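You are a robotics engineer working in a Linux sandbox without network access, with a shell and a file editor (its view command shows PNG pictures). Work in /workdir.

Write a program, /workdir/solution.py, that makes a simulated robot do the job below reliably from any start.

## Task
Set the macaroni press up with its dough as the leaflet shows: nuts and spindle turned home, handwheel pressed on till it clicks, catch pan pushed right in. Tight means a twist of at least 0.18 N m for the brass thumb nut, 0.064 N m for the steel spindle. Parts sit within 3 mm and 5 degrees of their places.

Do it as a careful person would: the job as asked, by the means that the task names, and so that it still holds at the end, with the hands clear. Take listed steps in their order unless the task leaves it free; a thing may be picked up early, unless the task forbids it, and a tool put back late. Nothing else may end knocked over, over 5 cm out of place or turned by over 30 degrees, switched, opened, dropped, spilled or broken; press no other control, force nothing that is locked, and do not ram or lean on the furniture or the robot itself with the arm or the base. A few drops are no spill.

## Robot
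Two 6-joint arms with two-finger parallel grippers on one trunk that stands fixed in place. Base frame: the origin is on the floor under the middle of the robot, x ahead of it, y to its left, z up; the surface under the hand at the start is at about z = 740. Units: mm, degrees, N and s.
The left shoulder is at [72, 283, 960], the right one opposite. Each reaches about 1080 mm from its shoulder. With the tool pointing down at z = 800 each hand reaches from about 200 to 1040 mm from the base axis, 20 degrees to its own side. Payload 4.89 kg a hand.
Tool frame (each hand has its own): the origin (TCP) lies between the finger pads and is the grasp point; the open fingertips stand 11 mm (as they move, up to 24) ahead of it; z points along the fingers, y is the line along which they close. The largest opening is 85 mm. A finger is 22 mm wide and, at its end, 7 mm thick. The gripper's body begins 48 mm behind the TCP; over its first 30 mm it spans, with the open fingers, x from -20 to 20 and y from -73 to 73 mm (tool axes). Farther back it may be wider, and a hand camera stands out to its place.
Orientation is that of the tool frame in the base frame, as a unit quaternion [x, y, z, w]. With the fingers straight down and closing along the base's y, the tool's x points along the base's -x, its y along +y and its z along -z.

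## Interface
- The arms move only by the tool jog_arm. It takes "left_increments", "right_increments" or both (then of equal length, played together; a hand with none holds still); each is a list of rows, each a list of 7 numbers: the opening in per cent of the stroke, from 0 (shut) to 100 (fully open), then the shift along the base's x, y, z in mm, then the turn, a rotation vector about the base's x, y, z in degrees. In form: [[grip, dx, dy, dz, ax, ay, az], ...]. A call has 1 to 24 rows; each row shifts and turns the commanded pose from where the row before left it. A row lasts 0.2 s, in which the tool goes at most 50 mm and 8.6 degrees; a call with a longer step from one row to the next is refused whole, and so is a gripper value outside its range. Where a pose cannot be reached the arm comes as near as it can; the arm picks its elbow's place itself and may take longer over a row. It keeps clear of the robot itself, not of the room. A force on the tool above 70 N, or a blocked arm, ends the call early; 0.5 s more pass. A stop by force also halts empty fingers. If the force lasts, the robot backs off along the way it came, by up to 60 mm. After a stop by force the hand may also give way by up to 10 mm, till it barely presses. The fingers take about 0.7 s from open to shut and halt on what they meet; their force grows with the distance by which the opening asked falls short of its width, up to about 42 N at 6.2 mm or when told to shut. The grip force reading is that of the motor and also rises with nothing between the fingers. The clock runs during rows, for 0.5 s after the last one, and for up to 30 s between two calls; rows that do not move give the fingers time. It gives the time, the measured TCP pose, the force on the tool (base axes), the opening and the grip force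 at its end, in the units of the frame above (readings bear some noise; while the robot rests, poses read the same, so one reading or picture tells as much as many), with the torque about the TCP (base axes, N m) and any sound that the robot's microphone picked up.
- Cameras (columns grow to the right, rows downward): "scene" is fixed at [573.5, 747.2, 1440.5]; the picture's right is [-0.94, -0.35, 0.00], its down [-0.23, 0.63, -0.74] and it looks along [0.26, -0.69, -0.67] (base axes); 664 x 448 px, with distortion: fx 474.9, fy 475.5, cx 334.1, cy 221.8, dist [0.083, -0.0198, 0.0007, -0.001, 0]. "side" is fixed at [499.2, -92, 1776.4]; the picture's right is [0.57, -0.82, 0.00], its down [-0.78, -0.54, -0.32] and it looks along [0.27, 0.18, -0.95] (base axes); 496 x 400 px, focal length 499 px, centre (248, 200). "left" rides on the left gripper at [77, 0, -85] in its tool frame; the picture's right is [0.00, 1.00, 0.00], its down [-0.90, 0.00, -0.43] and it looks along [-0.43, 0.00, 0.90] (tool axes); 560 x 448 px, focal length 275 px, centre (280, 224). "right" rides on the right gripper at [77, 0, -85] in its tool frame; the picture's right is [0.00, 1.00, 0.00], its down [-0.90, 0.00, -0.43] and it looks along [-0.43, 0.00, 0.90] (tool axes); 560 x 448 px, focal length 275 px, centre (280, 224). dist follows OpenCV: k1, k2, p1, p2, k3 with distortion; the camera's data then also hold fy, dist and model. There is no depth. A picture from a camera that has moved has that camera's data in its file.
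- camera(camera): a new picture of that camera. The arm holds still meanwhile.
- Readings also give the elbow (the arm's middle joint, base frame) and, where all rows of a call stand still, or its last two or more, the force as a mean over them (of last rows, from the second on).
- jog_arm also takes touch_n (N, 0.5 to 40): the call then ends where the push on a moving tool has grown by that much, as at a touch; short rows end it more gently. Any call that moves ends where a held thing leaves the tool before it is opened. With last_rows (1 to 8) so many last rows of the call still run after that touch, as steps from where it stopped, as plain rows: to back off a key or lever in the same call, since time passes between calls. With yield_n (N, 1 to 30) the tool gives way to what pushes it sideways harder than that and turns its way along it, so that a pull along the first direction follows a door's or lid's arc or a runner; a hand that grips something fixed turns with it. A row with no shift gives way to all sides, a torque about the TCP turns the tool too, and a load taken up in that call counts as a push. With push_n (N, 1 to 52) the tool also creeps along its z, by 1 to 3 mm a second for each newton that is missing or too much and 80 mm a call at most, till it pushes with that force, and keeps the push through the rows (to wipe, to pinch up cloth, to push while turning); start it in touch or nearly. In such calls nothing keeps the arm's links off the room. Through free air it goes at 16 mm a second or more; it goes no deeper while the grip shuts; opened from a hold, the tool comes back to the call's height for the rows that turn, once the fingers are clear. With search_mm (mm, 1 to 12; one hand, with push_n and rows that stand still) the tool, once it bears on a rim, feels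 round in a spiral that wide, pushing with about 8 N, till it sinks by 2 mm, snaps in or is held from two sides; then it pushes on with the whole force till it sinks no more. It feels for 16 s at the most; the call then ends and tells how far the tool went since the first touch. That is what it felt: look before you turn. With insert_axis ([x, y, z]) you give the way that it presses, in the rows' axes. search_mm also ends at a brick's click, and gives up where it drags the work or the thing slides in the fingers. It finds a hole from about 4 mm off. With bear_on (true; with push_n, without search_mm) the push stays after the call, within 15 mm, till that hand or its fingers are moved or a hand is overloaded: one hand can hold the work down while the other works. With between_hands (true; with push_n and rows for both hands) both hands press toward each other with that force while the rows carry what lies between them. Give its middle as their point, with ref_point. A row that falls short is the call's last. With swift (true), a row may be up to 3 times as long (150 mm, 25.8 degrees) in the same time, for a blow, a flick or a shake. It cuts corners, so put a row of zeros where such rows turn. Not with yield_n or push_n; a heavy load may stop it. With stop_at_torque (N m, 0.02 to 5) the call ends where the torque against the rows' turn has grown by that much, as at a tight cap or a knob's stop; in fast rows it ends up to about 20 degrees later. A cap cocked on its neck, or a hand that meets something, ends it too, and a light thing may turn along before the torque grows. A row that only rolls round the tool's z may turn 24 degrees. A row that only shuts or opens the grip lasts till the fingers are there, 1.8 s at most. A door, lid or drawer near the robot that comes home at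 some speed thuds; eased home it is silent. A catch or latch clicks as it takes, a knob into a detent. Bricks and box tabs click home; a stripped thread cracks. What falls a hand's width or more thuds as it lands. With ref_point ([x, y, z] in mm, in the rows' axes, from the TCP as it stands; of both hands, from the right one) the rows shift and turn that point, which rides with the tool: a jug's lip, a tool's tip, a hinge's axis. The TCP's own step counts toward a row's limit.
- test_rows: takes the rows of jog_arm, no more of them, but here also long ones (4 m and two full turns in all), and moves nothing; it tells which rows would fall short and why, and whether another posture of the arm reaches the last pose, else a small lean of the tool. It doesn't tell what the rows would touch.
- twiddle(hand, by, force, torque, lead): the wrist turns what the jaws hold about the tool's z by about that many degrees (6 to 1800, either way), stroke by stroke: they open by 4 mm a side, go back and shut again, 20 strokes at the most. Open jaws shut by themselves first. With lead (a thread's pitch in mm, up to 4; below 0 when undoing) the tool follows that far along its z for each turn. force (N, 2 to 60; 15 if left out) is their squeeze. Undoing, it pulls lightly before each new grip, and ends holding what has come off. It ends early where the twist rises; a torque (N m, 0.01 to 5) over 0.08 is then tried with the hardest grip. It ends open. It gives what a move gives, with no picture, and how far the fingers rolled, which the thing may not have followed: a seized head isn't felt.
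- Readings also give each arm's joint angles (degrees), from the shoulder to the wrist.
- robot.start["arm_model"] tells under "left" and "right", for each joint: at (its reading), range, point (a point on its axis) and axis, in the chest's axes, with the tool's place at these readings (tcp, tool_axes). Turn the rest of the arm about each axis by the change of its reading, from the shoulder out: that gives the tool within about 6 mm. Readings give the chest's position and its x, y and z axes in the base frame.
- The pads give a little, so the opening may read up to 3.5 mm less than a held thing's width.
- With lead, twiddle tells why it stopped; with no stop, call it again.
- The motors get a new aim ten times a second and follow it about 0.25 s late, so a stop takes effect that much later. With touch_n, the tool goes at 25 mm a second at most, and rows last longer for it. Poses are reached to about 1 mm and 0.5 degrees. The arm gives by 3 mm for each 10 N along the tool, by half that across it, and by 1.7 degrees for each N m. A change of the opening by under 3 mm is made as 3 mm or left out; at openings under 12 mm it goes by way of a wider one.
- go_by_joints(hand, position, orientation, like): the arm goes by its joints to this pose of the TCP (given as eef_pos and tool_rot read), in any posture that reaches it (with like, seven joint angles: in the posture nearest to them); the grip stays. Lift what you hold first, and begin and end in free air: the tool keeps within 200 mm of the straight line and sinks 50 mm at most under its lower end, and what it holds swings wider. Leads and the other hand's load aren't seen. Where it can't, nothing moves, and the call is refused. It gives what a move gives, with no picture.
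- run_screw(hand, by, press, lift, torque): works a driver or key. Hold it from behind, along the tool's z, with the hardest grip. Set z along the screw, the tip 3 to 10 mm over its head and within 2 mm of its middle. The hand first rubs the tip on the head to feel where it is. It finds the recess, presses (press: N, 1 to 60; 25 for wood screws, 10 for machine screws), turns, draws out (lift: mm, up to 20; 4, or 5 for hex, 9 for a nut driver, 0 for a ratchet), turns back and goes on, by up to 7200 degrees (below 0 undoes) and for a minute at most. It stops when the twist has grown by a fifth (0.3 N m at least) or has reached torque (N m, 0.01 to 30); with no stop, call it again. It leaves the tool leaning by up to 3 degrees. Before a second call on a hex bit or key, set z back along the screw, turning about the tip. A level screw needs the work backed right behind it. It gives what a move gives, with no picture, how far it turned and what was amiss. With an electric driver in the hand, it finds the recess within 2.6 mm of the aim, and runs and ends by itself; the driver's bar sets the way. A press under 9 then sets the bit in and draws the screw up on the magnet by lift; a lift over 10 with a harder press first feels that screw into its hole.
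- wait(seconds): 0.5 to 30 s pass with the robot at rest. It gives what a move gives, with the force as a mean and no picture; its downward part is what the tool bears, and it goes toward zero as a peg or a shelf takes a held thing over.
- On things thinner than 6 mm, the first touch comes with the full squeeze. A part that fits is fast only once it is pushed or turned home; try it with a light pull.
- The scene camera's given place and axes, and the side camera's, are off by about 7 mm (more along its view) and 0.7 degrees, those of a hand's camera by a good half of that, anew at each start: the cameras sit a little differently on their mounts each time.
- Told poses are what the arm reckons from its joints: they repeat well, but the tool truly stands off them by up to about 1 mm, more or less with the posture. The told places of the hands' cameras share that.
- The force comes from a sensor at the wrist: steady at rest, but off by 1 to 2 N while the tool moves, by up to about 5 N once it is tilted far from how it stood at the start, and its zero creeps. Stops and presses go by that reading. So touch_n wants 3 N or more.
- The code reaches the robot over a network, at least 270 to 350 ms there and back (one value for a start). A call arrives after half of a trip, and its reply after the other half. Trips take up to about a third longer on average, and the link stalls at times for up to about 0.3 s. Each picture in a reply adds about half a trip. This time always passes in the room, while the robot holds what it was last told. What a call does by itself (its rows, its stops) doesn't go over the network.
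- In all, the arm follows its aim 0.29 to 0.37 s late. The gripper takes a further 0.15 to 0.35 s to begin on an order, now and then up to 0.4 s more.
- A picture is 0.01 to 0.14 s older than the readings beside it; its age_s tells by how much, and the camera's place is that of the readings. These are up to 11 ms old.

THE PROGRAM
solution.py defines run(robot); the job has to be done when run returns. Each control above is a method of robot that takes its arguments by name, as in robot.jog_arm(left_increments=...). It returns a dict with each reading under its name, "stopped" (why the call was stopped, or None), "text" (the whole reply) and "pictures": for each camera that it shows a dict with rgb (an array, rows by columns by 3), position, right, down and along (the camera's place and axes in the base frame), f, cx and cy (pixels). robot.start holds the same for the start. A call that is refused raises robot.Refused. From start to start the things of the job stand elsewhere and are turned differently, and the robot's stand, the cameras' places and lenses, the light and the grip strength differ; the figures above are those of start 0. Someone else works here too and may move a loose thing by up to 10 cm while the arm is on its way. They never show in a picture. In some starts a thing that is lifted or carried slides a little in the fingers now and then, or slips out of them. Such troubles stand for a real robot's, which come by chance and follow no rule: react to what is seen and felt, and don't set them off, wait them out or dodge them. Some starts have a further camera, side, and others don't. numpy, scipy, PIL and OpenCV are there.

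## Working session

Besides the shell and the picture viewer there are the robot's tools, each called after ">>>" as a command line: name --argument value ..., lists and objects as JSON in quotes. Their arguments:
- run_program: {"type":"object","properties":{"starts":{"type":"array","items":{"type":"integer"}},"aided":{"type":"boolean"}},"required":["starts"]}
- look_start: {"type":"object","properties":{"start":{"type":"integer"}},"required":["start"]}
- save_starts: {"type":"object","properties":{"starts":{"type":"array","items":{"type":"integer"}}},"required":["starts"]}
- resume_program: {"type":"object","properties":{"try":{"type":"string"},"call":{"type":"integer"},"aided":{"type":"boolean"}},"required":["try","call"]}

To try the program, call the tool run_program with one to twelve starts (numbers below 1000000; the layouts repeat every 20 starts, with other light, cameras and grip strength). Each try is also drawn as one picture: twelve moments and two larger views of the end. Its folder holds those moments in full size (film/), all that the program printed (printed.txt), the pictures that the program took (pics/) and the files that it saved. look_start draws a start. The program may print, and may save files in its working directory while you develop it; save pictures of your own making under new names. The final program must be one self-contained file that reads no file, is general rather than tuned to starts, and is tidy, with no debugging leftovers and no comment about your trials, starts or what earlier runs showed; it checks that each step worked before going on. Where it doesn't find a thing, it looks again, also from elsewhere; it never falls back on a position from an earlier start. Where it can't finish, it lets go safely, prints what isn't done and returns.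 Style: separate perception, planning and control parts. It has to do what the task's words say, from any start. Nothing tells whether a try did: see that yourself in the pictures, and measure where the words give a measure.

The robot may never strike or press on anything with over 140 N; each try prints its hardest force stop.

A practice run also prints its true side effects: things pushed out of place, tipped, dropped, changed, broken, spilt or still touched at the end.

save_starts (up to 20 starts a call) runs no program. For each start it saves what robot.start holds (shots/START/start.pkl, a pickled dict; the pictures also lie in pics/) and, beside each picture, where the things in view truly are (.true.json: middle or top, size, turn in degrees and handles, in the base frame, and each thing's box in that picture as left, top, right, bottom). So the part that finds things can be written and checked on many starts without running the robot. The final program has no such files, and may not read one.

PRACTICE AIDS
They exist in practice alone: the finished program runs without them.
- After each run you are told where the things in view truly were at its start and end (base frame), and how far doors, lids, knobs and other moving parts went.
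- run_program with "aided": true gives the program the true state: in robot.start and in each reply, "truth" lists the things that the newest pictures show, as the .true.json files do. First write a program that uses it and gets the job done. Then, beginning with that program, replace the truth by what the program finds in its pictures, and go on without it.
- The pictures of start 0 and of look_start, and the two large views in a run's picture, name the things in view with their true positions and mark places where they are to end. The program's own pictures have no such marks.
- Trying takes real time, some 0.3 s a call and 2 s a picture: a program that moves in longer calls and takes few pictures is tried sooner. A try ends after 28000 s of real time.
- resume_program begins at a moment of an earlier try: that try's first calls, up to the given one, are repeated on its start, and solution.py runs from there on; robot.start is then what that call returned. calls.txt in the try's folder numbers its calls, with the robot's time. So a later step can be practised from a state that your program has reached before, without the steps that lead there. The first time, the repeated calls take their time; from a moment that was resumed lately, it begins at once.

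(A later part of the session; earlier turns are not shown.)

>>> run_program --starts '[160,162,165,166,171,174]' --aided true

```text
start 160: the program ran to its end; ended at 1192 s after 346 calls; force stops 0; side effects: press spindle was dropped, not set down; picture: runs/029_start160/film.png
truly, at the start (base frame, mm): red press stand middle [702.0, 12.0, 837.0], turned -82.0 degrees; brass macaroni die middle [622.0, 345.0, 757.0], turned 104.0 degrees; steel barrel middle [848.0, 215.0, 786.0], turned -46.0 degrees; pasta dough middle [698.0, 353.0, 776.0], turned -169.0 degrees; white plunger middle [612.0, 240.0, 761.0], turned 141.0 degrees; red press bridge middle [640.0, -209.0, 756.0], turned -88.0 degrees; steel catch pan middle [797.0, 312.0, 759.0], turned -90.0 degrees; brass thumb nut middle [729.0, -139.0, 757.0], turned -78.0 degrees; brass thumb nut middle [739.0, -235.0, 757.0], turned -106.0 degrees; steel spindle middle [811.0, -260.0, 792.0], turned -88.0 degrees; black handwheel middle [863.0, -163.0, 757.0], turned 84.0 degrees; fittings board middle [730.0, -207.0, 759.0], turned -88.0 degrees; dough board middle [740.0, 260.0, 744.0], turned -90.0 degrees; red napkin middle [719.0, -509.0, 758.0], its own corners [[714.0, -594.0, 741.0], [632.0, -475.0, 741.0], [662.0, -463.0, 741.0], [818.0, -476.0, 741.0]], 29% lying open; blue t-shirt middle [748.0, 604.0, 784.0], its own corners (two of the hem, then the upper outer ends) [[859.0, 608.0, 743.0], [745.0, 605.0, 741.0], [848.0, 675.0, 741.0], [823.0, 545.0, 741.0]], the middle of its top edge [625.0, 636.0, 743.0], 12% lying open
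truly, at the end (base frame, mm): red press stand middle [702.0, 12.0, 837.0], turned -82.0 degrees; brass macaroni die middle [622.0, 345.0, 757.0], turned 104.0 degrees; steel barrel middle [848.0, 215.0, 786.0], turned -46.0 degrees; pasta dough middle [698.0, 353.0, 776.0], turned -169.0 degrees; white plunger middle [612.0, 240.0, 761.0], turned 141.0 degrees; red press bridge middle [630.0, -204.0, 756.0], turned -90.0 degrees; steel catch pan middle [797.0, 312.0, 759.0], turned -90.0 degrees; brass thumb nut middle [721.0, -136.0, 757.0], turned -80.0 degrees; brass thumb nut middle [729.0, -233.0, 757.0], turned -108.0 degrees; steel spindle middle [852.0, -179.0, 753.0], turned 45.0 degrees; black handwheel middle [862.0, -162.0, 756.0], turned 91.0 degrees; red napkin middle [719.0, -509.0, 758.0], its own corners [[714.0, -594.0, 741.0], [632.0, -475.0, 741.0], [662.0, -463.0, 741.0], [818.0, -476.0, 741.0]], 29% lying open; blue t-shirt middle [748.0, 604.0, 784.0], its own corners (two of the hem, then the upper outer ends) [[859.0, 608.0, 743.0], [745.0, 605.0, 741.0], [848.0, 675.0, 741.0], [823.0, 545.0, 741.0]], the middle of its top edge [625.0, 636.0, 743.0], 12% lying open
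spindle: it is not where it was
spindle: it was moved
spindle: the fingers met something
spindle: the fingers met something
spindle: it is not to be seen
TEST: spindle: given up
RESULT spindle 3 FAILED

start 162: the program ran to its end; ended at 676 s after 277 calls; force stops 0; side effects: press dish was dropped, not set down; press spindle was dropped, not set down; picture: runs/029_start162/film.png
truly, at the start (base frame, mm): red press stand middle [683.0, -131.0, 837.0], turned -164.0 degrees; brass macaroni die middle [592.0, 73.0, 757.0], turned -154.0 degrees; steel barrel middle [791.0, 34.0, 786.0], turned -137.0 degrees; pasta dough middle [649.0, 177.0, 776.0], turned -48.0 degrees; white plunger middle [701.0, 64.0, 763.0], turned -86.0 degrees; red press bridge middle [580.0, -352.0, 756.0], turned 87.0 degrees; steel catch pan middle [764.0, 200.0, 759.0], turned -101.0 degrees; brass thumb nut middle [677.0, -273.0, 757.0], turned -127.0 degrees; brass thumb nut middle [667.0, -424.0, 757.0], turned 137.0 degrees; steel spindle middle [759.0, -413.0, 792.0], turned -89.0 degrees; black handwheel middle [777.0, -342.0, 762.0], turned 97.0 degrees; dough board middle [696.0, 108.0, 744.0], turned -86.0 degrees; fittings board middle [677.0, -360.0, 759.0], turned -89.0 degrees; press leaflet middle [958.0, 92.0, 873.0], turned -87.0 degrees; blue t-shirt middle [697.0, 455.0, 784.0], its own corners (two of the hem, then the upper outer ends) [[809.0, 458.0, 743.0], [695.0, 455.0, 741.0], [797.0, 526.0, 741.0], [773.0, 395.0, 741.0]], the middle of its top edge [574.0, 486.0, 743.0], 12% lying open; red napkin middle [669.0, -658.0, 758.0], its own corners [[664.0, -743.0, 741.0], [583.0, -625.0, 741.0], [612.0, -613.0, 741.0], [769.0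, -625.0, 741.0]], 29% lying open
truly, at the end (base frame, mm): red press stand middle [683.0, -131.0, 837.0], turned -164.0 degrees; brass macaroni die middle [592.0, 73.0, 757.0], turned -154.0 degrees; steel barrel middle [791.0, 34.0, 786.0], turned -137.0 degrees; pasta dough middle [649.0, 177.0, 776.0], turned -48.0 degrees; white plunger middle [701.0, 64.0, 763.0], turned -86.0 degrees; red press bridge middle [583.0, -353.0, 756.0], turned 86.0 degrees; steel catch pan middle [718.0, 282.0, 750.0], turned -90.0 degrees; brass thumb nut middle [681.0, -277.0, 757.0], turned -128.0 degrees; brass thumb nut middle [668.0, -427.0, 757.0], turned 136.0 degrees; steel spindle middle [760.0, -419.0, 792.0], turned -150.0 degrees; black handwheel middle [779.0, -345.0, 762.0], turned 96.0 degrees; blue t-shirt middle [697.0, 455.0, 784.0], its own corners (two of the hem, then the upper outer ends) [[809.0, 458.0, 743.0], [695.0, 455.0, 741.0], [797.0, 526.0, 741.0], [773.0, 395.0, 741.0]], the middle of its top edge [574.0, 486.0, 743.0], 12% lying open; fittings board middle [680.0, -364.0, 759.0], turned -90.0 degrees; red napkin middle [669.0, -658.0, 758.0], its own corners [[664.0, -743.0, 741.0], [583.0, -625.0, 741.0], [612.0, -613.0, 741.0], [769.0, -625.0, 741.0]], 29% lying open

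start 165: the program ran to its end; ended at 717 s after 233 calls; force stops 0; side effects: none; picture: runs/029_start165/film.png
truly, at the start (base frame, mm): red press stand middle [678.0, 22.0, 837.0], turned 173.0 degrees; brass macaroni die middle [510.0, 188.0, 755.0], turned -119.0 degrees; steel barrel middle [744.0, 217.0, 786.0], turned 134.0 degrees; pasta dough middle [541.0, 414.0, 764.0], turned 2.0 degrees; white plunger middle [638.0, 214.0, 763.0], turned -90.0 degrees; red press bridge middle [536.0, -168.0, 756.0], turned -79.0 degrees; steel catch pan middle [673.0, 363.0, 757.0], turned -103.0 degrees; brass thumb nut middle [631.0, -141.0, 757.0], turned -176.0 degrees; brass thumb nut middle [599.0, -296.0, 757.0], turned -27.0 degrees; steel spindle middle [718.0, -279.0, 792.0], turned -94.0 degrees; black handwheel middle [763.0, -171.0, 762.0], turned -63.0 degrees; fittings board middle [641.0, -219.0, 759.0], turned -94.0 degrees; dough board middle [636.0, 259.0, 744.0], turned -90.0 degrees; pasta basket middle [775.0, 439.0, 1472.0], turned -90.0 degrees; press leaflet middle [919.0, 244.0, 873.0], turned -87.0 degrees; red napkin middle [619.0, -509.0, 758.0], its own corners [[614.0, -594.0, 741.0], [532.0, -475.0, 741.0], [562.0, -463.0, 741.0], [718.0, -476.0, 741.0]], 29% lying open
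truly, at the end (base frame, mm): red press stand middle [678.0, 22.0, 837.0], turned 173.0 degrees; brass macaroni die middle [510.0, 188.0, 755.0], turned -119.0 degrees; steel barrel middle [744.0, 217.0, 786.0], turned 134.0 degrees; pasta dough middle [541.0, 414.0, 764.0], turned 2.0 degrees; white plunger middle [638.0, 214.0, 763.0], turned -90.0 degrees; red press bridge middle [528.0, -163.0, 756.0], turned -83.0 degrees; steel catch pan middle [673.0, 363.0, 757.0], turned -103.0 degrees; brass thumb nut middle [624.0, -143.0, 757.0], turned -180.0 degrees; brass thumb nut middle [582.0, -296.0, 757.0], turned -31.0 degrees; steel spindle middle [701.0, -288.0, 792.0], turned -90.0 degrees; black handwheel middle [755.0, -181.0, 762.0], turned -67.0 degrees; red napkin middle [619.0, -509.0, 758.0], its own corners [[614.0, -594.0, 741.0], [532.0, -475.0, 741.0], [562.0, -463.0, 741.0], [718.0, -476.0, 741.0]], 29% lying open; blue t-shirt middle [648.0, 604.0, 784.0], its own corners (two of the hem, then the upper outer ends) [[759.0, 608.0, 743.0], [645.0, 605.0, 741.0], [748.0, 675.0, 741.0], [723.0, 545.0, 741.0]], the middle of its top edge [525.0, 636.0, 743.0], 12% lying open; dough board middle [636.0, 259.0, 744.0], turned -90.0 degrees; fittings board middle [629.0, -222.0, 759.0], turned -98.0 degrees

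start 166: the program ran to its end; ended at 709 s after 252 calls; force stops 0; side effects: none; picture: runs/029_start166/film.png
truly, at the start (base frame, mm): red press stand middle [638.0, -129.0, 837.0], turned 177.0 degrees; brass macaroni die middle [521.0, 73.0, 757.0], turned 28.0 degrees; steel barrel middle [756.0, 32.0, 784.0], turned 26.0 degrees; pasta dough middle [522.0, 266.0, 764.0], turned -155.0 degrees; white plunger middle [636.0, 35.0, 763.0], turned -75.0 degrees; red press bridge middle [548.0, -369.0, 756.0], turned -82.0 degrees; steel catch pan middle [744.0, 207.0, 759.0], turned 3.0 degrees; brass thumb nut middle [631.0, -276.0, 757.0], turned -16.0 degrees; brass thumb nut middle [627.0, -399.0, 757.0], turned -82.0 degrees; steel spindle middle [723.0, -401.0, 792.0], turned -82.0 degrees; black handwheel middle [736.0, -326.0, 762.0], turned 145.0 degrees; dough board middle [640.0, 110.0, 744.0], turned -90.0 degrees; fittings board middle [637.0, -357.0, 759.0], turned -82.0 degrees; press leaflet middle [916.0, 84.0, 873.0], turned -89.0 degrees; blue t-shirt middle [647.0, 455.0, 784.0], its own corners (two of the hem, then the upper outer ends) [[759.0, 458.0, 743.0], [645.0, 455.0, 741.0], [747.0, 526.0, 741.0], [723.0, 395.0, 741.0]], the middle of its top edge [524.0, 486.0, 743.0], 12% lying open; red napkin middle [619.0, -658.0, 758.0], its own corners [[614.0, -743.0, 741.0], [533.0, -625.0, 741.0], [562.0, -613.0, 741.0], [719.0, -625.0, 741.0]], 29% lying open
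truly, at the end (base frame, mm): red press stand middle [638.0, -129.0, 837.0], turned 177.0 degrees; brass macaroni die middle [521.0, 73.0, 757.0], turned 28.0 degrees; steel barrel middle [756.0, 32.0, 784.0], turned 26.0 degrees; pasta dough middle [522.0, 266.0, 764.0], turned -155.0 degrees; white plunger middle [636.0, 35.0, 763.0], turned -75.0 degrees; red press bridge middle [548.0, -369.0, 756.0], turned -82.0 degrees; steel catch pan middle [744.0, 207.0, 759.0], turned 3.0 degrees; brass thumb nut middle [631.0, -275.0, 757.0], turned -16.0 degrees; brass thumb nut middle [628.0, -398.0, 757.0], turned -82.0 degrees; steel spindle middle [725.0, -399.0, 792.0], turned 89.0 degrees; black handwheel middle [736.0, -325.0, 762.0], turned 145.0 degrees; blue t-shirt middle [647.0, 455.0, 784.0], its own corners (two of the hem, then the upper outer ends) [[759.0, 458.0, 743.0], [645.0, 455.0, 741.0], [747.0, 526.0, 741.0], [723.0, 395.0, 741.0]], the middle of its top edge [524.0, 486.0, 743.0], 12% lying open; fittings board middle [638.0, -355.0, 759.0], turned -82.0 degrees; red napkin middle [619.0, -658.0, 758.0], its own corners [[614.0, -743.0, 741.0], [533.0, -625.0, 741.0], [562.0, -613.0, 741.0], [719.0, -625.0, 741.0]], 29% lying open
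spindle: the fingers missed it

start 171: the program ran to its end; ended at 706 s after 235 calls; force stops 0; side effects: none; picture: runs/029_start171/film.png
truly, at the start (base frame, mm): red press stand middle [681.0, -28.0, 837.0], turned 168.0 degrees; brass macaroni die middle [587.0, 138.0, 757.0], turned 140.0 degrees; steel barrel middle [775.0, 165.0, 786.0], turned -90.0 degrees; pasta dough middle [598.0, 367.0, 764.0], turned 5.0 degrees; white plunger middle [693.0, 142.0, 763.0], turned -143.0 degrees; red press bridge middle [598.0, -252.0, 756.0], turned -93.0 degrees; steel catch pan middle [747.0, 262.0, 759.0], turned -90.0 degrees; brass thumb nut middle [719.0, -205.0, 757.0], turned 70.0 degrees; brass thumb nut middle [685.0, -361.0, 750.0], turned -115.0 degrees; steel spindle middle [765.0, -316.0, 792.0], turned -93.0 degrees; black handwheel middle [808.0, -228.0, 762.0], turned 166.0 degrees; dough board middle [690.0, 210.0, 744.0], turned -90.0 degrees; blue t-shirt middle [697.0, 555.0, 784.0], its own corners (two of the hem, then the upper outer ends) [[809.0, 558.0, 743.0], [695.0, 555.0, 741.0], [797.0, 626.0, 741.0], [773.0, 495.0, 741.0]], the middle of its top edge [574.0, 586.0, 743.0], 12% lying open; fittings board middle [688.0, -257.0, 759.0], turned -93.0 degrees; red napkin middle [669.0, -558.0, 758.0], its own corners [[664.0, -643.0, 741.0], [583.0, -525.0, 741.0], [612.0, -513.0, 741.0], [769.0, -525.0, 741.0]], 29% lying open; press leaflet middle [951.0, 131.0, 873.0], turned -88.0 degrees
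truly, at the end (base frame, mm): red press stand middle [681.0, -28.0, 837.0], turned 168.0 degrees; brass macaroni die middle [587.0, 138.0, 757.0], turned 140.0 degrees; steel barrel middle [775.0, 165.0, 786.0], turned -90.0 degrees; pasta dough middle [598.0, 367.0, 764.0], turned 5.0 degrees; white plunger middle [693.0, 142.0, 763.0], turned -143.0 degrees; red press bridge middle [588.0, -244.0, 756.0], turned -95.0 degrees; steel catch pan middle [747.0, 262.0, 759.0], turned -90.0 degrees; brass thumb nut middle [710.0, -200.0, 757.0], turned 69.0 degrees; brass thumb nut middle [684.0, -369.0, 748.0], turned -117.0 degrees; steel spindle middle [751.0, -314.0, 792.0], turned 30.0 degrees; black handwheel middle [829.0, -203.0, 758.0], turned 124.0 degrees; blue t-shirt middle [697.0, 555.0, 784.0], its own corners (two of the hem, then the upper outer ends) [[809.0, 558.0, 743.0], [695.0, 555.0, 741.0], [797.0, 626.0, 741.0], [773.0, 495.0, 741.0]], the middle of its top edge [574.0, 586.0, 743.0], 12% lying open; red napkin middle [669.0, -558.0, 758.0], its own corners [[664.0, -643.0, 741.0], [582.0, -525.0, 741.0], [611.0, -515.0, 744.0], [769.0, -525.0, 741.0]], 29% lying open; fittings board middle [677.0, -253.0, 759.0], turned -95.0 degrees; dough board middle [690.0, 210.0, 744.0], turned -90.0 degrees

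start 174: the program ran to its end; ended at 679 s after 252 calls; force stops 0; side effects: none; picture: runs/029_start174/film.png
truly, at the start (base frame, mm): red press stand middle [644.0, 62.0, 837.0], turned -22.0 degrees; brass macaroni die middle [599.0, 246.0, 757.0], turned 163.0 degrees; steel barrel middle [802.0, 242.0, 786.0], turned -128.0 degrees; pasta dough middle [539.0, 453.0, 764.0], turned -146.0 degrees; white plunger middle [661.0, 368.0, 763.0], turned 60.0 degrees; red press bridge middle [600.0, -160.0, 756.0], turned -90.0 degrees; steel catch pan middle [782.0, 374.0, 759.0], turned -55.0 degrees; brass thumb nut middle [707.0, -97.0, 757.0], turned -120.0 degrees; brass thumb nut middle [616.0, -289.0, 748.0], turned -48.0 degrees; steel spindle middle [770.0, -215.0, 792.0], turned -90.0 degrees; black handwheel middle [801.0, -140.0, 762.0], turned -79.0 degrees; fittings board middle [690.0, -160.0, 759.0], turned -90.0 degrees; dough board middle [690.0, 310.0, 744.0], turned -90.0 degrees; red napkin middle [669.0, -459.0, 758.0], its own corners [[664.0, -544.0, 741.0], [582.0, -425.0, 741.0], [612.0, -413.0, 741.0], [768.0, -426.0, 741.0]], 29% lying open
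truly, at the end (base frame, mm): red press stand middle [644.0, 62.0, 837.0], turned -22.0 degrees; brass macaroni die middle [599.0, 246.0, 757.0], turned 163.0 degrees; steel barrel middle [802.0, 242.0, 786.0], turned -128.0 degrees; pasta dough middle [539.0, 453.0, 764.0], turned -146.0 degrees; white plunger middle [661.0, 368.0, 763.0], turned 60.0 degrees; red press bridge middle [595.0, -158.0, 756.0], turned -91.0 degrees; steel catch pan middle [779.0, 365.0, 759.0], turned -55.0 degrees; brass thumb nut middle [703.0, -96.0, 757.0], turned -121.0 degrees; brass thumb nut middle [616.0, -289.0, 748.0], turned -48.0 degrees; steel spindle middle [763.0, -217.0, 792.0], turned -31.0 degrees; black handwheel middle [797.0, -141.0, 762.0], turned -80.0 degrees; red napkin middle [669.0, -459.0, 758.0], its own corners [[664.0, -544.0, 741.0], [582.0, -425.0, 741.0], [612.0, -413.0, 741.0], [768.0, -426.0, 741.0]], 29% lying open; dough board middle [690.0, 310.0, 744.0], turned -90.0 degrees; blue t-shirt middle [698.0, 654.0, 784.0], its own corners (two of the hem, then the upper outer ends) [[809.0, 658.0, 743.0], [695.0, 655.0, 741.0], [798.0, 725.0, 741.0], [773.0, 595.0, 741.0]], the middle of its top edge [575.0, 686.0, 743.0], 12% lying open
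```

```bash
cd /workdir && ./build.sh debug && wc -l src/*.py solution.py && cat z_debug.py && cat build.sh && cat lg.sh
```

```text
built 1940
   417 src/a_geometry.py
   405 src/b_perception.py
   398 src/c_planning.py
   662 src/d_control.py
  1940 solution.py
  3822 total


# ---------------------------------------------------------------- development only
import pickle as _pk, traceback as _tb, time as _time
np.set_printoptions(precision=2,suppress=True,linewidth=200)
_LOG=open('log.txt','w'); _PICS=[]; _T=[0.0]; _TRUTH={}
def _log(*a): print(f'{_T[0]:6.1f}',*a,file=_LOG,flush=True)
def _ps(p): return 'None' if p is None else f'{p.p.round(1)} y{p.yaw:.0f} t{p.tilt:.1f}'
def _wrap(owner,name,after):
    f=owner[name] if isinstance(owner,dict) else getattr(owner,name)
    def g(*a,**k):
        r=f(*a,**k); after(r,*a,**k); return r
    if isinstance(owner,dict): owner[name]=g
    else: setattr(owner,name,g)
def _truth(reply):
    for t in reply.get('truth') or []:
        if 'nut' in t['name']: _TRUTH.setdefault('nut',{})[t['centre'][2]>900,round(t['centre'][0]/40),round(t['centre'][1]/40)]=t
        else: _TRUTH[t['name'].split()[-1]]=t
    _TRUTH['last']=reply.get('truth')
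def _tr(name): return [(*map(int,t['centre']),int(t.get('yaw')),int(t.get('tilt'))) for t in _TRUTH.get('last') or [] if t['name'].endswith(name)]
def _jog(r,arm,steps,**o):
    _T[0]=arm.reply.get('time_s',_T[0]); _truth(arm.reply)
    _log(f'  jog {arm.side[0]} n{len(steps)} {o or ""} p{arm.pose.p.round(1)} roll{arm.roll:.0f} w{arm.read("gripper_width")}/{arm.opening:.0f} ff{arm.read("finger_force")} F{arm.read("contact_force")} Mz{arm.read("moment")[2]}',(r or '')[:130],arm.reply.get('heard') or '')
_wrap(Arm,'jog',_jog)
def _look(arm):
    r=arm.robot.camera(camera=arm.side); pic=r['pictures'][arm.side]; _truth(r)
    v=View(pic,arm.camera,arm.read('gripper_width')); v.index=len(_PICS); g=arm.grasp
    _PICS.append(dict(pic,rgb=cv2.imencode('.png',pic['rgb'])[1],side=arm.side,w=float(arm.read('gripper_width')),mount=(arm.camera.mount.p,arm.camera.mount.R),truth=r.get('truth'),
        stand=arm.scene.stand and (arm.scene.stand.p,arm.scene.stand.R),seated=len(arm.scene.seated),held=g and (g.part.name,g.hold.p,g.hold.R)))
    _log(f' look #{v.index} {arm.side[0]}',(v.tool.p-arm.pose.p).round(1)); return v
Arm.look=_look
G=globals()
_wrap(G,'search',lambda r,views,part,*a,**k:len(views) not in (2,4) and _log(' search',part.name,[v.index for v in views],[f'{s.score:.2f} {_ps(s.pose)}' for s in r[:3]]))
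_wrap(G,'recognise',lambda r,views,part,*c:_log(' recognise',part.name,[v.index for v in views],r and f'{r.score:.2f} ev{evidence(views,r):.0f} t{r.pose.tilt:.0f} {r.middle.round(1)}',_tr(part.name)))
_wrap(G,'calibrate',lambda r,cam,*a:_log(' calibrate',_ps(r[0]),f'{r[1]:.2f}',gap(NOMINAL_MOUNT,cam.mount)*[1,1,1,57,57,57]))
_wrap(G,'held_pose',lambda r,v,part,e,pv,sq:_log(' held',part.name,f'{r[1]:.2f}',gap(e,r[0])*[1,1,1,57,57,57],'at',(v.tool@r[0])([0,0,part.height/2]).round(1),f't{(v.tool@r[0]).tilt:.0f}',_tr(part.name)))
for _n in ('plan_grasp','plan_pan_grasp'):
    _wrap(G,_n,lambda r,*a:_log(' grasp',f'{r[0]:.2f}',r[1] and f'grip {r[1].grip.middle} lean {r[1].lean} spare {r[1].spare} {_ps(r[1].tool)}'))
for _n in ('plan_seating','plan_put_down','plan_pan_push'):
    _wrap(G,_n,lambda r,*a,_n=_n:_log(' '+_n,f'{r[0]:.2f}',_ps(r[1])))
_wrap(G,'plan_pan_turn',lambda r,*a:_log(' pan turn',r))
_wrap(G,'height_over_seat',lambda r,v,seat,*a:_log(' seat check',seat.part.name,r,_tr(seat.part.name)))
_wrap(G,'on_press',lambda r,v,part,*a:_log(' on press',part.name,r and f'{r.score:.2f} {_ps(r.pose)}'))
_wrap(Job,'follow_stand',lambda r,j,a,v:_log(' stand',_ps(j.scene.stand),'%.2f'%fit([v],STAND.shape,j.scene.stand,six(.1,.01),(1.5,),j.scene.press()[1:]+([(a.grasp.part.shape,v.tool@a.grasp.hold.inverse())] if a.grasp else []))[1]))
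_wrap(Job,'pan_pose',lambda r,j:_log(' pan on stand',_ps(r),_tr('pan')))
_wrap(Job,'lower',lambda r,j,a,seat,tool:_log(' lowered',seat.part.name,(a.pose.p-tool.p).round(1),_tr(seat.part.name)))
_wrap(Screwing,'_turn',lambda r,s,*a,**k:_log(f' screw height {s.height:.1f} twist {s.arm.read("moment")[2]-s.zero:.2f}',_tr('nut' if s.thread.pitch<2 else 'spindle')))
_print=print
def print(*a,**k):
    if 'file' not in k:
        _log('==',*a)
        if str(a[0]).endswith('done'): return
    _print(*a,**k)
_run=run
def run(robot):
    try: _run(robot)
    except Exception: _log(_tb.format_exc()); _print(_tb.format_exc()[-600:])
    finally: _log('END'); _pk.dump(_PICS,open('pics.pkl','wb'))
#!/bin/bash
cd /workdir; cat src/[a-z]_*.py > solution.py
[ "$1" = final ] || cat z_debug.py >> solution.py
[ -n "$2" ] && cat $2 >> solution.py
python -m py_compile solution.py && echo built $(wc -l < solution.py)
#!/bin/bash
# lg.sh run from to [pattern to drop]
awk -v a=$2 -v b=$3 '$1+0>=a && $1+0<=b' runs/$1/log.txt | grep -v -E "${4:-XXXX}" | sed -e 's/stopped in row/ROW/; s/(right hand)//; s/(left hand)//; s/  */ /g; s/; the commanded.*//; s/the force on the tool changed by.*/TOUCH/; s/the torque grew.*/TORQUE/' | cut -c1-${W:-170}
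```

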